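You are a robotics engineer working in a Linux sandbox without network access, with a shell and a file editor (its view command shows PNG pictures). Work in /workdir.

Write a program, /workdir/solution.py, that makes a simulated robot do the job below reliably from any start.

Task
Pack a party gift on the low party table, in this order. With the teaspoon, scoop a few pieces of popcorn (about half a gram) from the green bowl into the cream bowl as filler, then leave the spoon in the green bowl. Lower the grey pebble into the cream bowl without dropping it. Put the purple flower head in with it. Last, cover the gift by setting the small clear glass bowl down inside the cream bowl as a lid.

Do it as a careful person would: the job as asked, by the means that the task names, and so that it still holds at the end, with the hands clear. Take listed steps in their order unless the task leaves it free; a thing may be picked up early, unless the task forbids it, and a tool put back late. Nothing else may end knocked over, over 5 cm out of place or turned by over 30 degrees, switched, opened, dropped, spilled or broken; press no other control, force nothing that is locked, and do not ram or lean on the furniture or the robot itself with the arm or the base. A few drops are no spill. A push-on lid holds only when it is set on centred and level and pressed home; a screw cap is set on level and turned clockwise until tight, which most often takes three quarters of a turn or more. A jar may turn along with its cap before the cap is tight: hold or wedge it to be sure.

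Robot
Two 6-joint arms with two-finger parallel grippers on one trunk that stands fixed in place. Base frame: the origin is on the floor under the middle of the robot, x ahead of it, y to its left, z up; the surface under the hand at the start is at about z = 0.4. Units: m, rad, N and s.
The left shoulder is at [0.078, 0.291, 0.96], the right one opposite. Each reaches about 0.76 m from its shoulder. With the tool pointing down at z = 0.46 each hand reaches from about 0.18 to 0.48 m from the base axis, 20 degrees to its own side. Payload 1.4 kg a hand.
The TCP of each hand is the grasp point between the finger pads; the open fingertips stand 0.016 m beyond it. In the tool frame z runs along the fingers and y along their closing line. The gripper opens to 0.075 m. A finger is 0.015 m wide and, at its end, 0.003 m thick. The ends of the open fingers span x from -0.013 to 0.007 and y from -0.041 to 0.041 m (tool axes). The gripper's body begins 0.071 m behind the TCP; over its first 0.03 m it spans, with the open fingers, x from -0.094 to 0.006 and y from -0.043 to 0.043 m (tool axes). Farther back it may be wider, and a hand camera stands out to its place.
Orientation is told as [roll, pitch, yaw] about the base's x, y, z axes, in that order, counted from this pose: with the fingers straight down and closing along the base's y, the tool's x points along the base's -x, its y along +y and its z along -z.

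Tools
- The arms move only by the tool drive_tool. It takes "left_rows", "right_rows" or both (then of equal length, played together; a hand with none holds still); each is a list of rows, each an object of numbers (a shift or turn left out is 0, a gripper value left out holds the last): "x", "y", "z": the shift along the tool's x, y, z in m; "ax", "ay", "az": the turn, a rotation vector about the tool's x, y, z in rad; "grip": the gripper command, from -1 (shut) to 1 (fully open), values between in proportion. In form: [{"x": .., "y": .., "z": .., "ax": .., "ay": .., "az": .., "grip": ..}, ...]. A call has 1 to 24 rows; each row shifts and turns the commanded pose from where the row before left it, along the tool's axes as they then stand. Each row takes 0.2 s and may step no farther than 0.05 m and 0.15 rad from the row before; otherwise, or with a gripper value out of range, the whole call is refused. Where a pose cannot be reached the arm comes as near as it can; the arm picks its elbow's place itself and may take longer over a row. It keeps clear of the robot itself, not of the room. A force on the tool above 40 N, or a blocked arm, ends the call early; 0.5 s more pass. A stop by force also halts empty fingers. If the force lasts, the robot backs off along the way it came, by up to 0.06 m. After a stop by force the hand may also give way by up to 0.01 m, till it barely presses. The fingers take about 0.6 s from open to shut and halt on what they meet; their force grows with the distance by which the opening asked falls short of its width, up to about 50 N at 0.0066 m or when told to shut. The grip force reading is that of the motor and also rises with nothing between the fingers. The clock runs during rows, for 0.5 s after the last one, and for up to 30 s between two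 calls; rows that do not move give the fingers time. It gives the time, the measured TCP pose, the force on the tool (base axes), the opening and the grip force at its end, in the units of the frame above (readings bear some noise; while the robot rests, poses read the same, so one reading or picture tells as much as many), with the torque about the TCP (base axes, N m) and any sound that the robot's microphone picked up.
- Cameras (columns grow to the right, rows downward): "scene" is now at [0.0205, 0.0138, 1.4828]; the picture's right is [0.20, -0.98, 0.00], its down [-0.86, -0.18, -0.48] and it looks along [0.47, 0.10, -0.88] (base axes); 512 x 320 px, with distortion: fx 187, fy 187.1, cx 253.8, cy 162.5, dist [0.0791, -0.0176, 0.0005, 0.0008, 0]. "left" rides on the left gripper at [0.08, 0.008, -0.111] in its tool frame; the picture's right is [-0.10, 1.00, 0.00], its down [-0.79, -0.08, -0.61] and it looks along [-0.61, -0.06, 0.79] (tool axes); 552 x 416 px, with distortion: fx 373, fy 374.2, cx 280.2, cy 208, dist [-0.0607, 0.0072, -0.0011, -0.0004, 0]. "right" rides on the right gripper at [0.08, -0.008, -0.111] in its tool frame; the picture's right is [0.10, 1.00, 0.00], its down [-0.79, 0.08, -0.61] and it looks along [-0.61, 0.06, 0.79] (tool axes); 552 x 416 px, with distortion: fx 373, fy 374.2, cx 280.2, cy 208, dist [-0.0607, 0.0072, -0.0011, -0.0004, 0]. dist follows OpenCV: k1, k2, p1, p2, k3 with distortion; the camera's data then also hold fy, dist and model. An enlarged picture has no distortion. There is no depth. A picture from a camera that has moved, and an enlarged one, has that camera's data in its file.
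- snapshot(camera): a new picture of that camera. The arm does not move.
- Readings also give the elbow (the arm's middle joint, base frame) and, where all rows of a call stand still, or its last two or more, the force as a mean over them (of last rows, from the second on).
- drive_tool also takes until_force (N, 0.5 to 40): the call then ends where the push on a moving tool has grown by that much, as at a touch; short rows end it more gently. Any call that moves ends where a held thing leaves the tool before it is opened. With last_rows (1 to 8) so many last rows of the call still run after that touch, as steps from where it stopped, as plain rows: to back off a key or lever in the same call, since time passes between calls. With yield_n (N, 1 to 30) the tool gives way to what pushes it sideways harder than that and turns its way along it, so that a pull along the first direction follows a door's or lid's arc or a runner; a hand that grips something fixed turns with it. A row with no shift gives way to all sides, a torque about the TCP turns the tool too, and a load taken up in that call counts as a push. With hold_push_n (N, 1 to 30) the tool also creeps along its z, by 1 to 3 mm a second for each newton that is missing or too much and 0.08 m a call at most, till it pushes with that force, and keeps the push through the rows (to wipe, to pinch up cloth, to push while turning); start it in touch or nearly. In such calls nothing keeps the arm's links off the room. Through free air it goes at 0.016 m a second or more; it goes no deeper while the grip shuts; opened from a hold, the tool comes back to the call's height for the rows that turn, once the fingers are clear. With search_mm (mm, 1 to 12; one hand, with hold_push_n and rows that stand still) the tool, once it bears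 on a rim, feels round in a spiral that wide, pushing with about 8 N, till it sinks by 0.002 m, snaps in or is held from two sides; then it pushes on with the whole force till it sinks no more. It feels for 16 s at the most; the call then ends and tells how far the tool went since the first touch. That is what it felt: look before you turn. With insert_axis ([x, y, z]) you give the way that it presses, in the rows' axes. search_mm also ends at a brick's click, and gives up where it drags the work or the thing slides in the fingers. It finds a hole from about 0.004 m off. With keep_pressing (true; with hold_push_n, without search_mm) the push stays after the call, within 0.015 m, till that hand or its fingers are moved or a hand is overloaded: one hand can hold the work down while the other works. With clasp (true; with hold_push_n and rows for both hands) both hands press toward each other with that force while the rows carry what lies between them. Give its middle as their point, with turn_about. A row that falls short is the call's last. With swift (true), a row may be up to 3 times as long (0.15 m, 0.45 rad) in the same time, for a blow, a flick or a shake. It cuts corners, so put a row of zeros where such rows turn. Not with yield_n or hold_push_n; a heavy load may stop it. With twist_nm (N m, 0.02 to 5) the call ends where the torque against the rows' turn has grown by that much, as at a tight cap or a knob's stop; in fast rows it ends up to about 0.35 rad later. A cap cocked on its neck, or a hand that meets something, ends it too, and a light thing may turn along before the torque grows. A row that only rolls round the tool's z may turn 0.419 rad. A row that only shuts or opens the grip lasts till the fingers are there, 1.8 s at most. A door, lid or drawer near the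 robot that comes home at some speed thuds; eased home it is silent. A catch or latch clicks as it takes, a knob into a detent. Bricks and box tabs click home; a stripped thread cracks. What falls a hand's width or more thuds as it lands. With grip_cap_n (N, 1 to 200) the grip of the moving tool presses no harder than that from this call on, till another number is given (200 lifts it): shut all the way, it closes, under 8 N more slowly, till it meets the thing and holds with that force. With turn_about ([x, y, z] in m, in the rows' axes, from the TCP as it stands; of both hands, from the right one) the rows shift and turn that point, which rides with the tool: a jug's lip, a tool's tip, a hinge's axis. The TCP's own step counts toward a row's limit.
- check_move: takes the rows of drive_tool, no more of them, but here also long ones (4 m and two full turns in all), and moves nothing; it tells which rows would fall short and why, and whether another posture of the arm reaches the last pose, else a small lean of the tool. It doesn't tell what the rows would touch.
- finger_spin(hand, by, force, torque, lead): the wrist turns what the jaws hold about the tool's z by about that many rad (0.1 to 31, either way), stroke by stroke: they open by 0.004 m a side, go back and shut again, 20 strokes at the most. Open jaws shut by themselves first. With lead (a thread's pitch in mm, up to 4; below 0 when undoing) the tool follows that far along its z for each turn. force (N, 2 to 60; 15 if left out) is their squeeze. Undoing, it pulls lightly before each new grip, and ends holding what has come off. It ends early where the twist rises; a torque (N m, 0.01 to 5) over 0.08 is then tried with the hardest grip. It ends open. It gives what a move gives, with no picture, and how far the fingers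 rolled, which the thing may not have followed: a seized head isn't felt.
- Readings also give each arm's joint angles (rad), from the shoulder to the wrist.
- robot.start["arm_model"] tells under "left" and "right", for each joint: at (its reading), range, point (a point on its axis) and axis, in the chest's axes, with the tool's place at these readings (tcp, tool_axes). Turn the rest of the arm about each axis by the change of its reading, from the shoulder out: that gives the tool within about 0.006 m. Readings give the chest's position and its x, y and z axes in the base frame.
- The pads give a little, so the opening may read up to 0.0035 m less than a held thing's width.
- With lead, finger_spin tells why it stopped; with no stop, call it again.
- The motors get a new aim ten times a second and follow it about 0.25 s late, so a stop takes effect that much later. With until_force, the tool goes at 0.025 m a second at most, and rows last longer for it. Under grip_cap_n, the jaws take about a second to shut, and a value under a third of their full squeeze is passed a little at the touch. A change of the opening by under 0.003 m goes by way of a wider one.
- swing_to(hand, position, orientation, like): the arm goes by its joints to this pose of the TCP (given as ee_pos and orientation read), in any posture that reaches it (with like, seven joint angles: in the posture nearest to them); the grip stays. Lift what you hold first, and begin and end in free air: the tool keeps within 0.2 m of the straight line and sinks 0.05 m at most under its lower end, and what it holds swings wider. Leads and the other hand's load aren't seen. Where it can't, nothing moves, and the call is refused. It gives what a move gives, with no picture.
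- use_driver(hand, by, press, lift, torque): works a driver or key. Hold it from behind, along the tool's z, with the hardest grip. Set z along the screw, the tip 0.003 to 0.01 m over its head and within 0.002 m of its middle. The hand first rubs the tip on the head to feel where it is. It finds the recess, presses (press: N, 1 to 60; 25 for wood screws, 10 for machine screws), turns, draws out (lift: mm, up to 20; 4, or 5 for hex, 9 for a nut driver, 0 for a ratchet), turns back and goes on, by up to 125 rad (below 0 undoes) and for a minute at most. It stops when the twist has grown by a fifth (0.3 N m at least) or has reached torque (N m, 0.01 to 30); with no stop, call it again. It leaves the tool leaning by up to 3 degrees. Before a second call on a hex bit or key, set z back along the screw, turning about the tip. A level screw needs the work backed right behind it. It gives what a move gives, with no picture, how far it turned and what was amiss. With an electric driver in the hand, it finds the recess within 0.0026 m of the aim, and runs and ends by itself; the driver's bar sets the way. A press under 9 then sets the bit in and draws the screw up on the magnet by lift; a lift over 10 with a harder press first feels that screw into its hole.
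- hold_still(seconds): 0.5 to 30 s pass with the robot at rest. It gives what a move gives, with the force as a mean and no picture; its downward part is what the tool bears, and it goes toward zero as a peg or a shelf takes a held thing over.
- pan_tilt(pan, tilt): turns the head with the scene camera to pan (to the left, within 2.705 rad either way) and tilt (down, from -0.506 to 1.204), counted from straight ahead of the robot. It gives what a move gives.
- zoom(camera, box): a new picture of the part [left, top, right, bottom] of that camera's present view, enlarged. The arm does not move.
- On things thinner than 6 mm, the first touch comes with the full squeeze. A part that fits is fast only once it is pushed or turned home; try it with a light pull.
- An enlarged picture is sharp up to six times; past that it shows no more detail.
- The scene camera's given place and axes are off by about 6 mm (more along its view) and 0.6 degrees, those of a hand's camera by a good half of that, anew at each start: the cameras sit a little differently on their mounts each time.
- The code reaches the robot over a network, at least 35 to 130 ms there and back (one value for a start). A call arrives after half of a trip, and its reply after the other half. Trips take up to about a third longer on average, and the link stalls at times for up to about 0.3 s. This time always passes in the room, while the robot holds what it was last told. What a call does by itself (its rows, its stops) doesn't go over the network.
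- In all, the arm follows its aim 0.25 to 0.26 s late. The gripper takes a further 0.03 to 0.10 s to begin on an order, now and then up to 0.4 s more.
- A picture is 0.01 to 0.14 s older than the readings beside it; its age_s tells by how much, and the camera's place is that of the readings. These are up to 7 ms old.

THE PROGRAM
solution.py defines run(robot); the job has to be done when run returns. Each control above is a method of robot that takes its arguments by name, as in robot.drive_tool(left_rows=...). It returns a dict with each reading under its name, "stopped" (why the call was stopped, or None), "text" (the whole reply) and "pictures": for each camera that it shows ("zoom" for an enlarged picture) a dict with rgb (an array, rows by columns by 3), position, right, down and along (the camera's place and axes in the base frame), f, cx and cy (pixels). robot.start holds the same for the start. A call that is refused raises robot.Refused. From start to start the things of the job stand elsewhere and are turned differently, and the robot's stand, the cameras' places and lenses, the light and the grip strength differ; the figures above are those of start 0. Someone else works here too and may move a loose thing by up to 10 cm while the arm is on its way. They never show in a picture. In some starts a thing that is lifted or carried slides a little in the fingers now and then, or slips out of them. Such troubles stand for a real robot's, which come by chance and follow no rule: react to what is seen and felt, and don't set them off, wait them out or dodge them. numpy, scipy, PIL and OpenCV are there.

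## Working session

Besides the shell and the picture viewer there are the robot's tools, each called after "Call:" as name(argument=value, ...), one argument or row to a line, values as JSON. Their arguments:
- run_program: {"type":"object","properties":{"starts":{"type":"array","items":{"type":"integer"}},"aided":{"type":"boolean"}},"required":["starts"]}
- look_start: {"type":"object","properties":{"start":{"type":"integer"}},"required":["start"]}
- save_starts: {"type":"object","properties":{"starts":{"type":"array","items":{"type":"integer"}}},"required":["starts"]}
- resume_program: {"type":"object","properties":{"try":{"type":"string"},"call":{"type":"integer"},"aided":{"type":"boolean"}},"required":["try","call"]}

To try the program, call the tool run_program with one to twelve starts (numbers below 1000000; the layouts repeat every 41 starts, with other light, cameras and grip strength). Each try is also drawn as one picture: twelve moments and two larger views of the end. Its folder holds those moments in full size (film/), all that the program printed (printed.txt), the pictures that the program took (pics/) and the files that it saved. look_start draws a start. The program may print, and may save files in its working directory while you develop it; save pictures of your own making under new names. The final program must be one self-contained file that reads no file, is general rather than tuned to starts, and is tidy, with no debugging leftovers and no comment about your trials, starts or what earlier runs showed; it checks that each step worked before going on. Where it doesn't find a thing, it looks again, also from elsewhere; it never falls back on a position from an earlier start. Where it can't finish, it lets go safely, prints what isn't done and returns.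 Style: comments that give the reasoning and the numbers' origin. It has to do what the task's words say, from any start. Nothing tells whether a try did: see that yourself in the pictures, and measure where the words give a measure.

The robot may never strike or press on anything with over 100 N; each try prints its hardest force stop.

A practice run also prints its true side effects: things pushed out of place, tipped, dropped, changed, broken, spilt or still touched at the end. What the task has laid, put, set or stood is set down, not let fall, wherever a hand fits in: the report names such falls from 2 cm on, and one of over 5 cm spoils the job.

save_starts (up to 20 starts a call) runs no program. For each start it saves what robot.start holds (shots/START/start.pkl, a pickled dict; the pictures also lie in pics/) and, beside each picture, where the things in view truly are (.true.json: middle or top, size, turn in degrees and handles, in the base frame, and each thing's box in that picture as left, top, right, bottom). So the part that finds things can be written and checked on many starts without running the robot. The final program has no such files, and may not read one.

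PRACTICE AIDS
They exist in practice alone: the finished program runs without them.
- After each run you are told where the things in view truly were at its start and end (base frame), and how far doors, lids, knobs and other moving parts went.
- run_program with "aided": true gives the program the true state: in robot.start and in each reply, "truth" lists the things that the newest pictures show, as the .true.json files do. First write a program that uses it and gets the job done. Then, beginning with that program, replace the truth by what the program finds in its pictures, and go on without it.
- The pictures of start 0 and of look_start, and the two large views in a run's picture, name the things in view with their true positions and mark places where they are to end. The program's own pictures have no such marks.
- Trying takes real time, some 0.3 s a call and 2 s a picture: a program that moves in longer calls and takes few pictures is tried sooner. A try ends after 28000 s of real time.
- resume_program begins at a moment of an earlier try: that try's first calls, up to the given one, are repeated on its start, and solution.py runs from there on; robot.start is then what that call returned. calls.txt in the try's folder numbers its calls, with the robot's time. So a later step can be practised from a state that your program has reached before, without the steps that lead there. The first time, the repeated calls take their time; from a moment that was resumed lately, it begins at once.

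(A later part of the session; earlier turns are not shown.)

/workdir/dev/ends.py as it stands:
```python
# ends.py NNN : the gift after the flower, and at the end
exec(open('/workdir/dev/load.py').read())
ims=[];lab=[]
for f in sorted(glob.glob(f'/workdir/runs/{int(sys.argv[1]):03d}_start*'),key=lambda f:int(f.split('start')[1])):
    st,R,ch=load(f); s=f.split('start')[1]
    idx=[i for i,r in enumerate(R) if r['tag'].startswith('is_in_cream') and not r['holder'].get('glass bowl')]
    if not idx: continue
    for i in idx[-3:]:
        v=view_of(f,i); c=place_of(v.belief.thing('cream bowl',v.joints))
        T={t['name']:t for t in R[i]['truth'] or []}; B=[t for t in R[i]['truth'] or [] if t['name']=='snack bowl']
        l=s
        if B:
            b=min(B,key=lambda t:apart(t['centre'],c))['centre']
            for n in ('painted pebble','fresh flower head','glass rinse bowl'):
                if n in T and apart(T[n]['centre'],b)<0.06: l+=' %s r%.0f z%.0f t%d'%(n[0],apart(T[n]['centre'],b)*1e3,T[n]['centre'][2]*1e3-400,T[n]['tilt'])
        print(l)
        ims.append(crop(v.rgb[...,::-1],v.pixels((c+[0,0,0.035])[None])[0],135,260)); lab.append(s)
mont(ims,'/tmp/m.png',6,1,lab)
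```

Call:
run_program(
  starts=[82055,82097,82139,82181,82223,82265,82307,82349,82391,82433,82475,82517],
)

```text
start 82055: the program ran to its end; ended at 568 s after 397 calls; force stops 0; side effects: none; picture: runs/033_start82055/film.png
truly, at the start (base frame, m): teaspoon middle [0.467, -0.4, 0.407], turned 106.0 degrees; snack bowl middle [0.419, -0.206, 0.431], turned 168.0 degrees; snack bowl middle [0.471, -0.021, 0.431], turned -8.0 degrees; painted pebble middle [0.491, 0.139, 0.416], turned 180.0 degrees; fresh flower head middle [0.603, 0.191, 0.406], turned 112.0 degrees; glass rinse bowl middle [0.49, 0.14, 0.42], turned 180.0 degrees; fine paint brush middle [0.371, 0.171, 0.403], turned -1.0 degrees; fine paint brush middle [0.363, 0.169, 0.403], turned -1.0 degrees; fine paint brush middle [0.378, 0.173, 0.403], turned 0.0 degrees; fine paint brush middle [0.385, 0.175, 0.403], turned 0.0 degrees; fine paint brush middle [0.392, 0.177, 0.403], turned 0.0 degrees; fine paint brush middle [0.356, 0.177, 0.403], turned -1.0 degrees; fine paint brush middle [0.349, 0.175, 0.403], turned -1.0 degrees; glass goblet middle [0.688, -0.001, 0.49], turned 100.0 degrees; flameless candle middle [0.723, -0.166, 0.473], turned -30.0 degrees; flip lid middle [0.81, -0.208, 0.548], turned to -0.0 degrees (shut 0.0, open 150.0)
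truly, at the end (base frame, m): teaspoon middle [0.405, -0.237, 0.443], turned 61.0 degrees; snack bowl middle [0.419, -0.206, 0.431], turned 168.0 degrees; snack bowl middle [0.472, -0.019, 0.431], turned -10.0 degrees; fresh flower head middle [0.464, -0.038, 0.422], turned 119.0 degrees; glass rinse bowl middle [0.481, -0.027, 0.459], turned 109.0 degrees; fine paint brush middle [0.356, 0.177, 0.403], turned -1.0 degrees; fine paint brush middle [0.349, 0.175, 0.403], turned -1.0 degrees; fine paint brush middle [0.392, 0.177, 0.403], turned 0.0 degrees; fine paint brush middle [0.385, 0.175, 0.403], turned 0.0 degrees; fine paint brush middle [0.378, 0.173, 0.403], turned 0.0 degrees; fine paint brush middle [0.371, 0.171, 0.403], turned -1.0 degrees; fine paint brush middle [0.363, 0.169, 0.403], turned -1.0 degrees
truly, parts that move: flip lid turns from 0 (shut) to 150 (open) degrees: -0 at the start, -0 to -0 on the way, -0 at the end; flip lid turns from 0 (shut) to 150 (open) degrees: -0 at the start, -0 to -0 on the way, -0 at the end; flip lid turns from 0 (shut) to 150 (open) degrees: -0 at the start, -0 to -0 on the way, -0 at the end; candle switch slides from 0 (shut) to 9 (open) mm: 9 at the start, 9 to 9 on the way, 9 at the end; flip lid turns from 0 (shut) to 150 (open) degrees: -0 at the start, -0 to -0 on the way, -0 at the end; flip lid turns from 0 (shut) to 150 (open) degrees: -0 at the start, -0 to -0 on the way, -0 at the end
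put_flower: the glass bowl is not where it was
The gift is packed.

start 82097: the program ran to its end; ended at 1140 s after 880 calls; force stops 0; side effects: none; picture: runs/033_start82097/film.png
truly, at the start (base frame, m): teaspoon middle [0.613, -0.235, 0.407], turned 174.0 degrees; snack bowl middle [0.453, -0.099, 0.431], turned -112.0 degrees; snack bowl middle [0.5, 0.08, 0.431], turned -180.0 degrees; painted pebble middle [0.541, 0.24, 0.416], turned 180.0 degrees; fresh flower head middle [0.544, 0.368, 0.406], turned -147.0 degrees; glass rinse bowl middle [0.54, 0.24, 0.42], turned 180.0 degrees; fine paint brush middle [0.399, 0.276, 0.403], turned -1.0 degrees; fine paint brush middle [0.413, 0.27, 0.403], turned -1.0 degrees; fine paint brush middle [0.406, 0.278, 0.403], turned -1.0 degrees; fine paint brush middle [0.421, 0.272, 0.403], turned -1.0 degrees; fine paint brush middle [0.428, 0.274, 0.403], turned 0.0 degrees; fine paint brush middle [0.435, 0.276, 0.403], turned 0.0 degrees; fine paint brush middle [0.442, 0.278, 0.403], turned 0.0 degrees; glass goblet middle [0.738, 0.099, 0.49], turned 100.0 degrees
truly, at the end (base frame, m): teaspoon middle [0.459, -0.128, 0.443], turned 107.0 degrees; snack bowl middle [0.453, -0.099, 0.431], turned -112.0 degrees; snack bowl middle [0.506, 0.076, 0.431], turned -177.0 degrees; glass rinse bowl middle [0.509, 0.078, 0.446], turned 165.0 degrees; fine paint brush middle [0.399, 0.276, 0.403], turned -1.0 degrees; fine paint brush middle [0.406, 0.278, 0.403], turned -1.0 degrees; fine paint brush middle [0.413, 0.27, 0.403], turned -1.0 degrees; fine paint brush middle [0.421, 0.272, 0.403], turned -1.0 degrees; fine paint brush middle [0.428, 0.274, 0.403], turned 0.0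 degrees; fine paint brush middle [0.435, 0.276, 0.403], turned 0.0 degrees; fine paint brush middle [0.442, 0.278, 0.403], turned 0.0 degrees
truly, parts that move: candle switch slides from 0 (shut) to 9 (open) mm: 9 at the start, 9 to 9 on the way, 9 at the end; flip lid turns from 0 (shut) to 150 (open) degrees: -0 at the start, -0 to -0 on the way, -0 at the end; flip lid turns from 0 (shut) to 150 (open) degrees: -0 at the start, -0 to -0 on the way, -0 at the end; flip lid turns from 0 (shut) to 150 (open) degrees: -0 at the start, -0 to -0 on the way, -0 at the end; flip lid turns from 0 (shut) to 150 (open) degrees: -0 at the start, -0 to -0 on the way, -0 at the end; flip lid turns from 0 (shut) to 150 (open) degrees: -0 at the start, -0 to -0 on the way, -0 at the end; flip lid turns from 0 (shut) to 150 (open) degrees: -0 at the start, -0 to -0 on the way, -0 at the end
scoop_popcorn: the spoon cannot be brought to lie well
scoop_popcorn: the spoon cannot be brought to lie well
The gift is packed.

start 82139: the program ran to its end; ended at 396 s after 265 calls; force stops 0; side effects: none; picture: runs/033_start82139/film.png
truly, at the start (base frame, m): teaspoon middle [0.551, -0.347, 0.407], turned 148.0 degrees; snack bowl middle [0.446, -0.188, 0.431], turned 176.0 degrees; snack bowl middle [0.467, -0.018, 0.431], turned -1.0 degrees; painted pebble middle [0.491, 0.139, 0.416], turned 180.0 degrees; fresh flower head middle [0.532, 0.245, 0.406], turned -178.0 degrees; glass rinse bowl middle [0.49, 0.14, 0.42], turned 180.0 degrees; fine paint brush middle [0.363, 0.169, 0.403], turned -1.0 degrees; fine paint brush middle [0.371, 0.171, 0.403], turned -1.0 degrees; fine paint brush middle [0.356, 0.177, 0.403], turned -1.0 degrees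; fine paint brush middle [0.349, 0.175, 0.403], turned -1.0 degrees; fine paint brush middle [0.378, 0.173, 0.403], turned 0.0 degrees; fine paint brush middle [0.385, 0.175, 0.403], turned 0.0 degrees; fine paint brush middle [0.392, 0.177, 0.403], turned 0.0 degrees
truly, at the end (base frame, m): teaspoon middle [0.442, -0.22, 0.443], turned 87.0 degrees; snack bowl middle [0.446, -0.188, 0.431], turned 176.0 degrees; snack bowl middle [0.464, -0.018, 0.431], turned 2.0 degrees; glass rinse bowl middle [0.469, -0.023, 0.448], turned 158.0 degrees; fine paint brush middle [0.356, 0.177, 0.403], turned -1.0 degrees; fine paint brush middle [0.349, 0.175, 0.403], turned -1.0 degrees; fine paint brush middle [0.392, 0.177, 0.403], turned 0.0 degrees; fine paint brush middle [0.385, 0.175, 0.403], turned 0.0 degrees; fine paint brush middle [0.378, 0.173, 0.403], turned 0.0 degrees; fine paint brush middle [0.371, 0.171, 0.403], turned -1.0 degrees; fine paint brush middle [0.363, 0.169, 0.403], turned -1.0 degrees
truly, parts that move: candle switch slides from 0 (shut) to 9 (open) mm: 9 at the start, 9 to 9 on the way, 9 at the end; flip lid turns from 0 (shut) to 150 (open) degrees: -0 at the start, -0 to -0 on the way, -0 at the end; flip lid turns from 0 (shut) to 150 (open) degrees: -0 at the start, -0 to -0 on the way, -0 at the end; flip lid turns from 0 (shut) to 150 (open) degrees: -0 at the start, -0 to -0 on the way, -0 at the end; flip lid turns from 0 (shut) to 150 (open) degrees: -0 at the start, -0 to -0 on the way, -0 at the end; flip lid turns from 0 (shut) to 150 (open) degrees: -0 at the start, -0 to -0 on the way, -0 at the end; end table drawer slides from 0 (shut) to 280 (open) mm: 0 at the start, 0 to 0 on the way, 0 at the end
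put_flower: the flower is not where it was
The gift is packed.

start 82181: the program ran to its end; ended at 335 s after 224 calls; force stops 0; side effects: none; picture: runs/033_start82181/film.png
truly, at the start (base frame, m): teaspoon middle [0.45, -0.422, 0.407], turned -23.0 degrees; snack bowl middle [0.42, -0.197, 0.431], turned 177.0 degrees; snack bowl middle [0.45, -0.02, 0.431], turned 180.0 degrees; painted pebble middle [0.491, 0.139, 0.416], turned 180.0 degrees; fresh flower head middle [0.514, 0.252, 0.406], turned -40.0 degrees; glass rinse bowl middle [0.49, 0.14, 0.42], turned 180.0 degrees; fine paint brush middle [0.363, 0.169, 0.403], turned -1.0 degrees; fine paint brush middle [0.371, 0.171, 0.403], turned -1.0 degrees; fine paint brush middle [0.378, 0.173, 0.403], turned 0.0 degrees; fine paint brush middle [0.385, 0.175, 0.403], turned 0.0 degrees; fine paint brush middle [0.392, 0.177, 0.403], turned 0.0 degrees; fine paint brush middle [0.356, 0.177, 0.403], turned -1.0 degrees; fine paint brush middle [0.349, 0.175, 0.403], turned -1.0 degrees; glass goblet middle [0.688, -0.001, 0.49], turned 100.0 degrees; flameless candle middle [0.723, -0.166, 0.473], turned -30.0 degrees; candle switch middle [0.709, -0.192, 0.424], slid to 0.009 (shut 0.0, open 0.009)
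truly, at the end (base frame, m): teaspoon middle [0.402, -0.225, 0.444], turned 69.0 degrees; snack bowl middle [0.42, -0.197, 0.431], turned 177.0 degrees; snack bowl middle [0.446, -0.015, 0.431], turned -176.0 degrees; fresh flower head middle [0.418, -0.011, 0.429], turned -78.0 degrees; glass rinse bowl middle [0.452, -0.017, 0.456], turned 158.0 degrees; fine paint brush middle [0.356, 0.177, 0.403], turned -1.0 degrees; fine paint brush middle [0.349, 0.175, 0.403], turned -1.0 degrees; fine paint brush middle [0.392, 0.177, 0.403], turned 0.0 degrees; fine paint brush middle [0.385, 0.175, 0.403], turned 0.0 degrees; fine paint brush middle [0.378, 0.173, 0.403], turned 0.0 degrees; fine paint brush middle [0.371, 0.171, 0.403], turned -1.0 degrees; fine paint brush middle [0.363, 0.169, 0.403], turned -1.0 degrees
truly, parts that move: candle switch slides from 0 (shut) to 9 (open) mm: 9 at the start, 9 to 9 on the way, 9 at the end; flip lid turns from 0 (shut) to 150 (open) degrees: -0 at the start, -0 to -0 on the way, -0 at the end; flip lid turns from 0 (shut) to 150 (open) degrees: -0 at the start, -0 to -0 on the way, -0 at the end; flip lid turns from 0 (shut) to 150 (open) degrees: -0 at the start, -0 to -0 on the way, -0 at the end; flip lid turns from 0 (shut) to 150 (open) degrees: -0 at the start, -0 to -0 on the way, -0 at the end; flip lid turns from 0 (shut) to 150 (open) degrees: -0 at the start, -0 to -0 on the way, -0 at the end; flip lid turns from 0 (shut) to 150 (open) degrees: -0 at the start, -0 to -0 on the way, -0 at the end
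The gift is packed.

start 82223: the program ran to its end; ended at 435 s after 286 calls; force stops 0; side effects: none; picture: runs/033_start82223/film.png
truly, at the start (base frame, m): teaspoon middle [0.587, -0.281, 0.407], turned 23.0 degrees; snack bowl middle [0.457, -0.106, 0.431], turned -164.0 degrees; snack bowl middle [0.41, 0.074, 0.431], turned 86.0 degrees; painted pebble middle [0.492, 0.239, 0.416], turned 180.0 degrees; fresh flower head middle [0.595, 0.367, 0.406], turned -14.0 degrees; glass rinse bowl middle [0.49, 0.24, 0.42], turned 180.0 degrees; fine paint brush middle [0.363, 0.269, 0.403], turned -1.0 degrees; fine paint brush middle [0.371, 0.271, 0.403], turned -1.0 degrees; fine paint brush middle [0.349, 0.275, 0.403], turned -1.0 degrees; fine paint brush middle [0.356, 0.277, 0.403], turned -1.0 degrees; fine paint brush middle [0.378, 0.273, 0.403], turned 0.0 degrees; fine paint brush middle [0.385, 0.275, 0.403], turned 0.0 degrees; fine paint brush middle [0.392, 0.277, 0.403], turned 0.0 degrees; glass goblet middle [0.688, 0.099, 0.49], turned 100.0 degrees; flameless candle middle [0.723, -0.066, 0.473], turned -30.0 degrees
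truly, at the end (base frame, m): teaspoon middle [0.443, -0.138, 0.444], turned 77.0 degrees; snack bowl middle [0.457, -0.106, 0.431], turned -164.0 degrees; snack bowl middle [0.41, 0.074, 0.431], turned 86.0 degrees; glass rinse bowl middle [0.418, 0.07, 0.456], turned 129.0 degrees; fine paint brush middle [0.356, 0.277, 0.403], turned -1.0 degrees; fine paint brush middle [0.349, 0.275, 0.403], turned -1.0 degrees; fine paint brush middle [0.385, 0.275, 0.403], turned 0.0 degrees; fine paint brush middle [0.392, 0.277, 0.403], turned 0.0 degrees; fine paint brush middle [0.378, 0.273, 0.403], turned 0.0 degrees; fine paint brush middle [0.371, 0.271, 0.403], turned -1.0 degrees; fine paint brush middle [0.363, 0.269, 0.403], turned -1.0 degrees
truly, parts that move: candle switch slides from 0 (shut) to 9 (open) mm: 9 at the start, 9 to 9 on the way, 9 at the end; flip lid turns from 0 (shut) to 150 (open) degrees: -0 at the start, -0 to -0 on the way, -0 at the end; flip lid turns from 0 (shut) to 150 (open) degrees: -0 at the start, -0 to -0 on the way, -0 at the end; flip lid turns from 0 (shut) to 150 (open) degrees: -0 at the start, -0 to -0 on the way, -0 at the end; flip lid turns from 0 (shut) to 150 (open) degrees: -0 at the start, -0 to -0 on the way, -0 at the end; flip lid turns from 0 (shut) to 150 (open) degrees: -0 at the start, -0 to -0 on the way, -0 at the end
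set_lid: the glass bowl is not where it was
The gift is packed.

start 82265: the program ran to its end; ended at 455 s after 299 calls; force stops 0; side effects: none; picture: runs/033_start82265/film.png
truly, at the start (base frame, m): teaspoon middle [0.421, -0.426, 0.407], turned -140.0 degrees; snack bowl middle [0.321, -0.19, 0.431], turned 80.0 degrees; snack bowl middle [0.365, -0.015, 0.431], turned -4.0 degrees; painted pebble middle [0.441, 0.14, 0.416], turned 180.0 degrees; fresh flower head middle [0.497, 0.278, 0.406], turned 99.0 degrees; glass rinse bowl middle [0.44, 0.14, 0.42], turned 180.0 degrees; fine paint brush middle [0.342, 0.178, 0.403], turned 0.0 degrees; fine paint brush middle [0.335, 0.176, 0.403], turned 0.0 degrees; fine paint brush middle [0.328, 0.174, 0.403], turned 0.0 degrees; fine paint brush middle [0.321, 0.172, 0.403], turned -1.0 degrees; fine paint brush middle [0.313, 0.17, 0.403], turned -1.0 degrees; fine paint brush middle [0.306, 0.178, 0.403], turned -1.0 degrees; fine paint brush middle [0.299, 0.176, 0.403], turned -1.0 degrees; glass goblet middle [0.638, -0.001, 0.49], turned 100.0 degrees; flameless candle middle [0.673, -0.166, 0.473], turned -30.0 degrees; candle switch middle [0.659, -0.191, 0.424], slid to 0.009 (shut 0.0, open 0.009)
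truly, at the end (base frame, m): teaspoon middle [0.31, -0.224, 0.444], turned 76.0 degrees; snack bowl middle [0.321, -0.19, 0.431], turned 81.0 degrees; snack bowl middle [0.365, -0.015, 0.431], turned -4.0 degrees; glass rinse bowl middle [0.369, -0.022, 0.449], turned 137.0 degrees; fine paint brush middle [0.306, 0.178, 0.403], turned -1.0 degrees; fine paint brush middle [0.342, 0.178, 0.403], turned 0.0 degrees; fine paint brush middle [0.335, 0.176, 0.403], turned 0.0 degrees; fine paint brush middle [0.299, 0.176, 0.403], turned -1.0 degrees; fine paint brush middle [0.328, 0.174, 0.403], turned 0.0 degrees; fine paint brush middle [0.321, 0.172, 0.403], turned -1.0 degrees; fine paint brush middle [0.313, 0.17, 0.403], turned -1.0 degrees
truly, parts that move: candle switch slides from 0 (shut) to 9 (open) mm: 9 at the start, 9 to 9 on the way, 9 at the end; flip lid turns from 0 (shut) to 150 (open) degrees: -0 at the start, -0 to -0 on the way, -0 at the end; flip lid turns from 0 (shut) to 150 (open) degrees: -0 at the start, -0 to -0 on the way, -0 at the end; flip lid turns from 0 (shut) to 150 (open) degrees: -0 at the start, -0 to -0 on the way, -0 at the end; flip lid turns from 0 (shut) to 150 (open) degrees: -0 at the start, -0 to -0 on the way, -0 at the end; flip lid turns from 0 (shut) to 150 (open) degrees: -0 at the start, -0 to -0 on the way, -0 at the end; flip lid turns from 0 (shut) to 150 (open) degrees: -0 at the start, -0 to -0 on the way, -0 at the end; flip lid turns from 0 (shut) to 150 (open) degrees: -0 at the start, -0 to -0 on the way, -0 at the end
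The gift is packed.

start 82307: the program ran to its end; ended at 534 s after 362 calls; force stops 0; side effects: none; picture: runs/033_start82307/film.png
truly, at the start (base frame, m): teaspoon middle [0.392, -0.408, 0.407], turned 175.0 degrees; snack bowl middle [0.468, -0.198, 0.431], turned -14.0 degrees; snack bowl middle [0.442, -0.017, 0.431], turned 82.0 degrees; painted pebble middle [0.491, 0.139, 0.416], turned 180.0 degrees; fresh flower head middle [0.599, 0.226, 0.406], turned 118.0 degrees; glass rinse bowl middle [0.49, 0.14, 0.42], turned 180.0 degrees; fine paint brush middle [0.363, 0.169, 0.403], turned -1.0 degrees; fine paint brush middle [0.371, 0.171, 0.403], turned -1.0 degrees; fine paint brush middle [0.378, 0.173, 0.403], turned 0.0 degrees; fine paint brush middle [0.385, 0.175, 0.403], turned 0.0 degrees; fine paint brush middle [0.392, 0.177, 0.403], turned 0.0 degrees; fine paint brush middle [0.356, 0.177, 0.403], turned -1.0 degrees; fine paint brush middle [0.349, 0.175, 0.403], turned -1.0 degrees; flameless candle middle [0.723, -0.166, 0.473], turned -30.0 degrees; glass goblet middle [0.688, -0.001, 0.49], turned 100.0 degrees; flip lid middle [0.81, -0.208, 0.548], turned to -0.0 degrees (shut 0.0, open 150.0)
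truly, at the end (base frame, m): teaspoon middle [0.454, -0.224, 0.442], turned 63.0 degrees; snack bowl middle [0.468, -0.198, 0.431], turned -14.0 degrees; snack bowl middle [0.442, -0.017, 0.431], turned 82.0 degrees; fresh flower head middle [0.421, -0.023, 0.421], turned 125.0 degrees; glass rinse bowl middle [0.448, -0.018, 0.456], turned 134.0 degrees; fine paint brush middle [0.356, 0.177, 0.403], turned -1.0 degrees; fine paint brush middle [0.349, 0.175, 0.403], turned -1.0 degrees; fine paint brush middle [0.392, 0.177, 0.403], turned 0.0 degrees; fine paint brush middle [0.385, 0.175, 0.403], turned 0.0 degrees; fine paint brush middle [0.378, 0.173, 0.403], turned 0.0 degrees; fine paint brush middle [0.371, 0.171, 0.403], turned -1.0 degrees; fine paint brush middle [0.363, 0.169, 0.403], turned -1.0 degrees
truly, parts that move: flip lid turns from 0 (shut) to 150 (open) degrees: -0 at the start, -0 to -0 on the way, -0 at the end; flip lid turns from 0 (shut) to 150 (open) degrees: -0 at the start, -0 to -0 on the way, -0 at the end; candle switch slides from 0 (shut) to 9 (open) mm: 9 at the start, 9 to 9 on the way, 9 at the end; flip lid turns from 0 (shut) to 150 (open) degrees: -0 at the start, -0 to -0 on the way, -0 at the end; flip lid turns from 0 (shut) to 150 (open) degrees: -0 at the start, -0 to -0 on the way, -0 at the end; flip lid turns from 0 (shut) to 150 (open) degrees: -0 at the start, -0 to -0 on the way, -0 at the end; flip lid turns from 0 (shut) to 150 (open) degrees: -0 at the start, -0 to -0 on the way, -0 at the end
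scoop_popcorn: the fingers missed the spoon
The gift is packed.

start 82349: the program ran to its end; ended at 451 s after 310 calls; force stops 0; side effects: none; picture: runs/033_start82349/film.png
truly, at the start (base frame, m): teaspoon middle [0.321, -0.34, 0.407], turned 102.0 degrees; snack bowl middle [0.425, -0.154, 0.431], turned -10.0 degrees; snack bowl middle [0.334, 0.029, 0.431], turned -169.0 degrees; painted pebble middle [0.441, 0.19, 0.416], turned 180.0 degrees; fresh flower head middle [0.544, 0.301, 0.406], turned 47.0 degrees; glass rinse bowl middle [0.44, 0.19, 0.42], turned 180.0 degrees; fine paint brush middle [0.335, 0.226, 0.403], turned 0.0 degrees; fine paint brush middle [0.342, 0.228, 0.403], turned 0.0 degrees; fine paint brush middle [0.328, 0.224, 0.403], turned 0.0 degrees; fine paint brush middle [0.321, 0.222, 0.403], turned -1.0 degrees; fine paint brush middle [0.313, 0.22, 0.403], turned -1.0 degrees; fine paint brush middle [0.306, 0.228, 0.403], turned -1.0 degrees; fine paint brush middle [0.299, 0.226, 0.403], turned -1.0 degrees; flameless candle middle [0.673, -0.116, 0.473], turned -30.0 degrees; flip lid middle [0.76, -0.158, 0.548], turned to -0.0 degrees (shut 0.0, open 150.0); candle switch middle [0.659, -0.141, 0.424], slid to 0.009 (shut 0.0, open 0.009)
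truly, at the end (base frame, m): teaspoon middle [0.413, -0.184, 0.443], turned 70.0 degrees; snack bowl middle [0.425, -0.154, 0.431], turned -10.0 degrees; snack bowl middle [0.335, 0.026, 0.431], turned -167.0 degrees; glass rinse bowl middle [0.338, 0.027, 0.448], turned 131.0 degrees; fine paint brush middle [0.342, 0.228, 0.403], turned 0.0 degrees; fine paint brush middle [0.306, 0.228, 0.403], turned -1.0 degrees; fine paint brush middle [0.335, 0.226, 0.403], turned 0.0 degrees; fine paint brush middle [0.328, 0.224, 0.403], turned 0.0 degrees; fine paint brush middle [0.299, 0.226, 0.403], turned -1.0 degrees; fine paint brush middle [0.321, 0.222, 0.403], turned -1.0 degrees; fine paint brush middle [0.313, 0.22, 0.403], turned -1.0 degrees
truly, parts that move: flip lid turns from 0 (shut) to 150 (open) degrees: -0 at the start, -0 to -0 on the way, -0 at the end; candle switch slides from 0 (shut) to 9 (open) mm: 9 at the start, 9 to 9 on the way, 9 at the end; flip lid turns from 0 (shut) to 150 (open) degrees: -0 at the start, -0 to -0 on the way, -0 at the end; flip lid turns from 0 (shut) to 150 (open) degrees: -0 at the start, -0 to -0 on the way, -0 at the end; flip lid turns from 0 (shut) to 150 (open) degrees: -0 at the start, -0 to -0 on the way, -0 at the end; flip lid turns from 0 (shut) to 150 (open) degrees: -0 at the start, -0 to -0 on the way, -0 at the end
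scoop_popcorn: the spoon is not where it was
lower_pebble: the left arm fell short
lower_pebble: the left arm fell short
The gift is packed.

start 82391: the program ran to its end; ended at 319 s after 234 calls; force stops 1, the hardest at 40 N; side effects: none; picture: runs/033_start82391/film.png
truly, at the start (base frame, m): teaspoon middle [0.364, -0.273, 0.407], turned -31.0 degrees; snack bowl middle [0.44, -0.13, 0.431], turned 180.0 degrees; snack bowl middle [0.461, 0.032, 0.431], turned -87.0 degrees; painted pebble middle [0.491, 0.19, 0.416], turned 180.0 degrees; fresh flower head middle [0.564, 0.31, 0.406], turned 110.0 degrees; glass rinse bowl middle [0.49, 0.19, 0.42], turned 180.0 degrees; fine paint brush middle [0.392, 0.228, 0.403], turned 0.0 degrees; fine paint brush middle [0.385, 0.226, 0.403], turned 0.0 degrees; fine paint brush middle [0.378, 0.224, 0.403], turned 0.0 degrees; fine paint brush middle [0.371, 0.222, 0.403], turned -1.0 degrees; fine paint brush middle [0.363, 0.22, 0.403], turned -1.0 degrees; fine paint brush middle [0.356, 0.228, 0.403], turned -1.0 degrees; fine paint brush middle [0.349, 0.226, 0.403], turned -1.0 degrees; glass goblet middle [0.688, 0.049, 0.49], turned 100.0 degrees; large clay pot middle [0.767, 0.193, 0.476], turned 33.0 degrees; flameless candle middle [0.723, -0.116, 0.473], turned -30.0 degrees
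truly, at the end (base frame, m): teaspoon middle [0.436, -0.164, 0.444], turned 81.0 degrees; snack bowl middle [0.44, -0.13, 0.431], turned -180.0 degrees; snack bowl middle [0.462, 0.032, 0.431], turned -88.0 degrees; glass rinse bowl middle [0.468, 0.029, 0.447], turned 163.0 degrees; fine paint brush middle [0.356, 0.228, 0.403], turned -1.0 degrees; fine paint brush middle [0.349, 0.226, 0.403], turned -1.0 degrees; fine paint brush middle [0.392, 0.228, 0.403], turned 0.0 degrees; fine paint brush middle [0.385, 0.226, 0.403], turned 0.0 degrees; fine paint brush middle [0.378, 0.224, 0.403], turned 0.0 degrees; fine paint brush middle [0.371, 0.222, 0.403], turned -1.0 degrees; fine paint brush middle [0.363, 0.22, 0.403], turned -1.0 degrees
truly, parts that move: candle switch slides from 0 (shut) to 9 (open) mm: 9 at the start, 9 to 9 on the way, 9 at the end; flip lid turns from 0 (shut) to 150 (open) degrees: -0 at the start, -0 to -0 on the way, -0 at the end; flip lid turns from 0 (shut) to 150 (open) degrees: -0 at the start, -0 to -0 on the way, -0 at the end; flip lid turns from 0 (shut) to 150 (open) degrees: -0 at the start, -0 to -0 on the way, -0 at the end; flip lid turns from 0 (shut) to 150 (open) degrees: -0 at the start, -0 to -0 on the way, -0 at the end; flip lid turns from 0 (shut) to 150 (open) degrees: -0 at the start, -0 to -0 on the way, -0 at the end
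scoop_popcorn: the right arm halted: stopped in row 1 (right hand): the force on the tool passed its limit at 40 N (the readings are from after the stop); the commanded pose is now the measured one
The gift is packed.

start 82433: the program ran to its end; ended at 375 s after 263 calls; force stops 0; side effects: none; picture: runs/033_start82433/film.png
truly, at the start (base frame, m): teaspoon middle [0.487, -0.35, 0.407], turned 109.0 degrees; snack bowl middle [0.39, -0.18, 0.431], turned 180.0 degrees; snack bowl middle [0.338, -0.026, 0.431], turned -180.0 degrees; painted pebble middle [0.441, 0.139, 0.416], turned 180.0 degrees; fresh flower head middle [0.503, 0.274, 0.406], turned -120.0 degrees; glass rinse bowl middle [0.44, 0.14, 0.42], turned 180.0 degrees; fine paint brush middle [0.342, 0.177, 0.403], turned 0.0 degrees; fine paint brush middle [0.335, 0.175, 0.403], turned 0.0 degrees; fine paint brush middle [0.328, 0.173, 0.403], turned 0.0 degrees; fine paint brush middle [0.321, 0.171, 0.403], turned -1.0 degrees; fine paint brush middle [0.313, 0.169, 0.403], turned -1.0 degrees; fine paint brush middle [0.306, 0.177, 0.403], turned -1.0 degrees; fine paint brush middle [0.299, 0.175, 0.403], turned -1.0 degrees; flameless candle middle [0.673, -0.166, 0.473], turned -30.0 degrees; candle switch middle [0.659, -0.192, 0.424], slid to 0.009 (shut 0.0, open 0.009); glass goblet middle [0.638, -0.001, 0.49], turned 100.0 degrees
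truly, at the end (base frame, m): teaspoon middle [0.38, -0.213, 0.444], turned 67.0 degrees; snack bowl middle [0.39, -0.18, 0.431], turned 180.0 degrees; snack bowl middle [0.337, -0.027, 0.431], turned -179.0 degrees; glass rinse bowl middle [0.345, -0.028, 0.447], turned 126.0 degrees; fine paint brush middle [0.306, 0.177, 0.403], turned -1.0 degrees; fine paint brush middle [0.342, 0.177, 0.403], turned 0.0 degrees; fine paint brush middle [0.299, 0.175, 0.403], turned -1.0 degrees; fine paint brush middle [0.335, 0.175, 0.403], turned 0.0 degrees; fine paint brush middle [0.328, 0.173, 0.403], turned 0.0 degrees; fine paint brush middle [0.321, 0.171, 0.403], turned -1.0 degrees; fine paint brush middle [0.313, 0.169, 0.403], turned -1.0 degrees
truly, parts that move: candle switch slides from 0 (shut) to 9 (open) mm: 9 at the start, 9 to 9 on the way, 9 at the end; flip lid turns from 0 (shut) to 150 (open) degrees: -0 at the start, -0 to -0 on the way, -0 at the end; flip lid turns from 0 (shut) to 150 (open) degrees: -0 at the start, -0 to -0 on the way, -0 at the end; flip lid turns from 0 (shut) to 150 (open) degrees: -0 at the start, -0 to -0 on the way, -0 at the end; flip lid turns from 0 (shut) to 150 (open) degrees: -0 at the start, -0 to -0 on the way, -0 at the end; flip lid turns from 0 (shut) to 150 (open) degrees: -0 at the start, -0 to -0 on the way, -0 at the end; flip lid turns from 0 (shut) to 150 (open) degrees: -0 at the start, -0 to -0 on the way, -0 at the end
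The gift is packed.

start 82475: the program ran to its end; ended at 526 s after 375 calls; force stops 0; side effects: none; picture: runs/033_start82475/film.png
truly, at the start (base frame, m): teaspoon middle [0.511, -0.245, 0.407], turned 177.0 degrees; snack bowl middle [0.407, -0.086, 0.431], turned 81.0 degrees; snack bowl middle [0.45, 0.08, 0.431], turned 180.0 degrees; painted pebble middle [0.492, 0.239, 0.416], turned 180.0 degrees; fresh flower head middle [0.61, 0.254, 0.406], turned -73.0 degrees; glass rinse bowl middle [0.49, 0.24, 0.42], turned 180.0 degrees; fine paint brush middle [0.378, 0.273, 0.403], turned 0.0 degrees; fine paint brush middle [0.371, 0.271, 0.403], turned -1.0 degrees; fine paint brush middle [0.385, 0.275, 0.403], turned 0.0 degrees; fine paint brush middle [0.363, 0.269, 0.403], turned -1.0 degrees; fine paint brush middle [0.392, 0.277, 0.403], turned 0.0 degrees; fine paint brush middle [0.356, 0.277, 0.403], turned -1.0 degrees; fine paint brush middle [0.349, 0.275, 0.403], turned -1.0 degrees; glass goblet middle [0.688, 0.099, 0.49], turned 100.0 degrees; flameless candle middle [0.723, -0.066, 0.473], turned -30.0 degrees; candle switch middle [0.709, -0.092, 0.424], slid to 0.009 (shut 0.0, open 0.009)
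truly, at the end (base frame, m): teaspoon middle [0.401, -0.117, 0.443], turned 79.0 degrees; snack bowl middle [0.407, -0.086, 0.431], turned 81.0 degrees; snack bowl middle [0.45, 0.08, 0.431], turned 180.0 degrees; painted pebble middle [0.448, 0.09, 0.415], turned 173.0 degrees; fresh flower head middle [0.441, 0.057, 0.425], turned -3.0 degrees; glass rinse bowl middle [0.459, 0.077, 0.456], turned -174.0 degrees; fine paint brush middle [0.356, 0.277, 0.403], turned -1.0 degrees; fine paint brush middle [0.349, 0.275, 0.403], turned -1.0 degrees; fine paint brush middle [0.378, 0.273, 0.403], turned 0.0 degrees; fine paint brush middle [0.385, 0.275, 0.403], turned 0.0 degrees; fine paint brush middle [0.371, 0.271, 0.403], turned -1.0 degrees; fine paint brush middle [0.392, 0.277, 0.403], turned 0.0 degrees; fine paint brush middle [0.363, 0.269, 0.403], turned -1.0 degrees
truly, parts that move: candle switch slides from 0 (shut) to 9 (open) mm: 9 at the start, 9 to 9 on the way, 9 at the end; flip lid turns from 0 (shut) to 150 (open) degrees: -0 at the start, -0 to -0 on the way, -0 at the end; flip lid turns from 0 (shut) to 150 (open) degrees: -0 at the start, -0 to -0 on the way, -0 at the end; flip lid turns from 0 (shut) to 150 (open) degrees: -0 at the start, -0 to -0 on the way, -0 at the end; flip lid turns from 0 (shut) to 150 (open) degrees: -0 at the start, -0 to -0 on the way, -0 at the end; flip lid turns from 0 (shut) to 150 (open) degrees: -0 at the start, -0 to -0 on the way, -0 at the end
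The cream bowl has 4 pieces of popcorn instead of 3.
set_lid: the cream bowl is not where it was
The gift is packed.

start 82517: the program ran to its end; ended at 382 s after 271 calls; force stops 0; side effects: none; picture: runs/033_start82517/film.png
truly, at the start (base frame, m): teaspoon middle [0.497, -0.387, 0.407], turned 48.0 degrees; snack bowl middle [0.383, -0.204, 0.431], turned 148.0 degrees; snack bowl middle [0.4, -0.02, 0.431], turned 180.0 degrees; painted pebble middle [0.441, 0.139, 0.416], turned 180.0 degrees; fresh flower head middle [0.413, 0.27, 0.406], turned -173.0 degrees; glass rinse bowl middle [0.44, 0.14, 0.42], turned 180.0 degrees; fine paint brush middle [0.342, 0.177, 0.403], turned 0.0 degrees; fine paint brush middle [0.335, 0.175, 0.403], turned 0.0 degrees; fine paint brush middle [0.328, 0.173, 0.403], turned 0.0 degrees; fine paint brush middle [0.321, 0.171, 0.403], turned -1.0 degrees; fine paint brush middle [0.313, 0.169, 0.403], turned -1.0 degrees; fine paint brush middle [0.306, 0.177, 0.403], turned -1.0 degrees; fine paint brush middle [0.299, 0.175, 0.403], turned -1.0 degrees; glass goblet middle [0.638, -0.001, 0.49], turned 100.0 degrees; flameless candle middle [0.673, -0.166, 0.473], turned -30.0 degrees; large clay pot middle [0.717, 0.143, 0.476], turned 33.0 degrees
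truly, at the end (base frame, m): teaspoon middle [0.366, -0.233, 0.444], turned 69.0 degrees; snack bowl middle [0.383, -0.204, 0.431], turned 148.0 degrees; snack bowl middle [0.4, -0.02, 0.431], turned 180.0 degrees; glass rinse bowl middle [0.403, -0.02, 0.447], turned 148.0 degrees; fine paint brush middle [0.306, 0.177, 0.403], turned -1.0 degrees; fine paint brush middle [0.342, 0.177, 0.403], turned 0.0 degrees; fine paint brush middle [0.335, 0.175, 0.403], turned 0.0 degrees; fine paint brush middle [0.299, 0.175, 0.403], turned -1.0 degrees; fine paint brush middle [0.328, 0.173, 0.403], turned 0.0 degrees; fine paint brush middle [0.321, 0.171, 0.403], turned -1.0 degrees; fine paint brush middle [0.313, 0.169, 0.403], turned -1.0 degrees
truly, parts that move: flip lid turns from 0 (shut) to 150 (open) degrees: -0 at the start, -0 to -0 on the way, -0 at the end; flip lid turns from 0 (shut) to 150 (open) degrees: -0 at the start, -0 to -0 on the way, -0 at the end; candle switch slides from 0 (shut) to 9 (open) mm: 9 at the start, 9 to 9 on the way, 9 at the end; flip lid turns from 0 (shut) to 150 (open) degrees: -0 at the start, -0 to -0 on the way, -0 at the end; flip lid turns from 0 (shut) to 150 (open) degrees: -0 at the start, -0 to -0 on the way, -0 at the end; flip lid turns from 0 (shut) to 150 (open) degrees: -0 at the start, -0 to -0 on the way, -0 at the end; flip lid turns from 0 (shut) to 150 (open) degrees: -0 at the start, -0 to -0 on the way, -0 at the end
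scoop_popcorn: the fingers missed the spoon
The gift is packed.
```

```bash
cd /workdir && python3 dev/sum.py 33; python3 dev/ends.py 33
```

```text
start82055 shifting_plan w4.9 T-3.9 flatten_spoon w5.8 s0 c0 s2 c2 s1 c3 c3 w38.9 T0.5 c3 make_way w2.6 rake_flower T16.6 rake_flower T21.2 rake_flower T21.9 set_down T-0.1 make_way moved@406.5 [406.5 take_glass the glass bowl is not where it was] c3 make_way w4.3 rake_flower T8.6 set_down T1.8 w46.7 w4.3 T38.9
start82097 shifting_plan draw_in shifting_plan flatten_spoon w26.5 T-3.3 shifting_plan flatten_spoon w5.3 T-3.1 shifting_plan flatten_spoon w5.4 T-3.2 shifting_plan flatten_spoon w5.3 T-1.6 shifting_plan flatten_spoon w5.1 T-2.2 shifting_plan flatten_spoon w5.3 T-3.0 shifting_plan flatten_spoon w5.3 T-1.4 [431.3 take_spoon the spoon cannot be brought to lie well] shifting_plan flatten_spoon w5.3 T-2.4 shifting_plan flatten_spoon w5.3 T8.7 shifting_plan flatten_spoon w5.3 T-3.1 shifting_plan flatten_spoon w5.3 T-1.1 shifting_plan flatten_spoon w5.1 T-3.0 shifting_plan flatten_spoon w5.1 T-2.4 shifting_plan flatten_spoon w6.1 T-3.7 flatten_spoon w5.6 set_down T-2.3 [864.5 take_spoon the spoon cannot be brought to lie well] flatten_spoon w5.8 s0 c0 s3 c3 c3 w38.9 T-2.1 c3 w47.4 w4.8 T23.8
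start82139 shifting_plan w4.9 T-1.8 flatten_spoon w6.1 s0 c0 s5 s2 c2 s1 c3 c3 w39.5 T0.9 c3 moved@302.0 [302.0 take_flower the flower is not where it was] c4 w45.6 w2.7 T36.2
start82181 w5.8 s0 c0 s2 c2 s2 s1 c3 c3 w39.7 T0.6 c2 w46.4 w2.9 T36.7
start82223 w5.7 s0 c0 s4 s2 c1 s2 c3 c3 w38.4 T-3.9 c3 make_way w5.5 rake_flower T0.9 set_down T-2.6 w45.6 moved@385.7 [385.7 take_glass the glass bowl is not where it was] w5.0 T38.8
start82265 [40.0 ODD drive_tool None {'right hand out of reach, approached as far as the arm can': "row 10 (row 10: the arm would meet the robot's body; short by 0.005] shifting_plan w5.0 T7.5 flatten_spoon w5.5 s0 c0 s1 c1 s1 c2 s0 c2 s1 c3 c3 w39.2 T-3.1 c3 w45.7 w2.8 T33.2
start82307 shifting_plan w0.0 [62.3 pinch_spoon the fingers missed the spoon] shifting_plan flatten_spoon w6.1 T-2.0 flatten_spoon w5.8 s0 c0 s1 c1 s1 c2 s1 c3 c3 w39.8 T-2.4 c4 make_way w2.9 rake_flower T9.8 set_down T1.7 w46.4 w5.6 T37.6
start82349 moved@50.8 [50.8 pinch_spoon the spoon is not where it was] w6.0 set_down T-2.9 flatten_spoon w6.0 s0 c0 s4 s1 c1 s2 c3 c3 w39.1 [302.1 ODD drive_tool None {'left hand out of reach, approached as far as the arm can': 'row 14 (row 14: joint 6 at its end (1 is at the shoulder); short by ] [302.9 ODD drive_tool None {'left hand out of reach, approached as far as the arm can': 'row 1 (row 1: joint 6 at its end (1 is at the shoulder); short by 0.] [304.0 lower_pebble the left arm fell short] w39.1 [308.4 ODD drive_tool None {'left hand out of reach, approached as far as the arm can': 'row 1 (row 1: joint 6 at its end (1 is at the shoulder); short by 0.] [309.9 ODD drive_tool None {'left hand out of reach, approached as far as the arm can': 'row 4 (row 4: joint 2 at its end (1 is at the shoulder); short by 0.] [309.9 lower_pebble the left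 arm fell short] w39.1 c3 T-2.3 c3 w47.8 w2.9 T25.1
start82391 [55.8 ODD drive_tool stopped in row 1 (right hand): the force on the tool passed its limit at 40 N (the readings are from after the stop); the commanded pos] [55.8 pinch_spoon the right arm halted: stopped in row 1 (right hand): the force on the tool passed its limit at 40 N (the readings are from after the stop); the commanded pose is now the measured one] flatten_spoon w5.9 s0 c0 s3 c3 c3 w38.9 T3.7 c3 w44.8 w3.0 T28.5
start82433 shifting_plan w5.0 T-3.0 flatten_spoon w6.0 s0 c0 s2 c2 s1 c3 c3 w39.6 T-2.0 c2 w44.5 w2.7 T27.0
start82475 shifting_plan w4.4 T-3.7 flatten_spoon w5.4 s1 c0 s2 c1 s0 c1 s2 c2 s1 c4 c3 w38.8 T-3.1 c4 search make_way w5.1 rake_flower T7.3 set_down T0.2 w47.6 w5.4 moved@482.0 moved@484.5 moved@487.0 search [495.0 over_cream the cream bowl is not where it was] w5.4 T39.3
start82517 w0.0 [62.2 pinch_spoon the fingers missed the spoon] flatten_spoon w5.9 s0 c0 s1 c1 s2 c3 c3 w39.5 T-3.2 c3 w46.3 w2.8 T30.2
82055
82055
82097
82097
82139
82139
82181
82181
82223
82223
82265
82265
82307
82307
82349
82349
82391
82391
82433
82433
82475
82475
82517
82517
```

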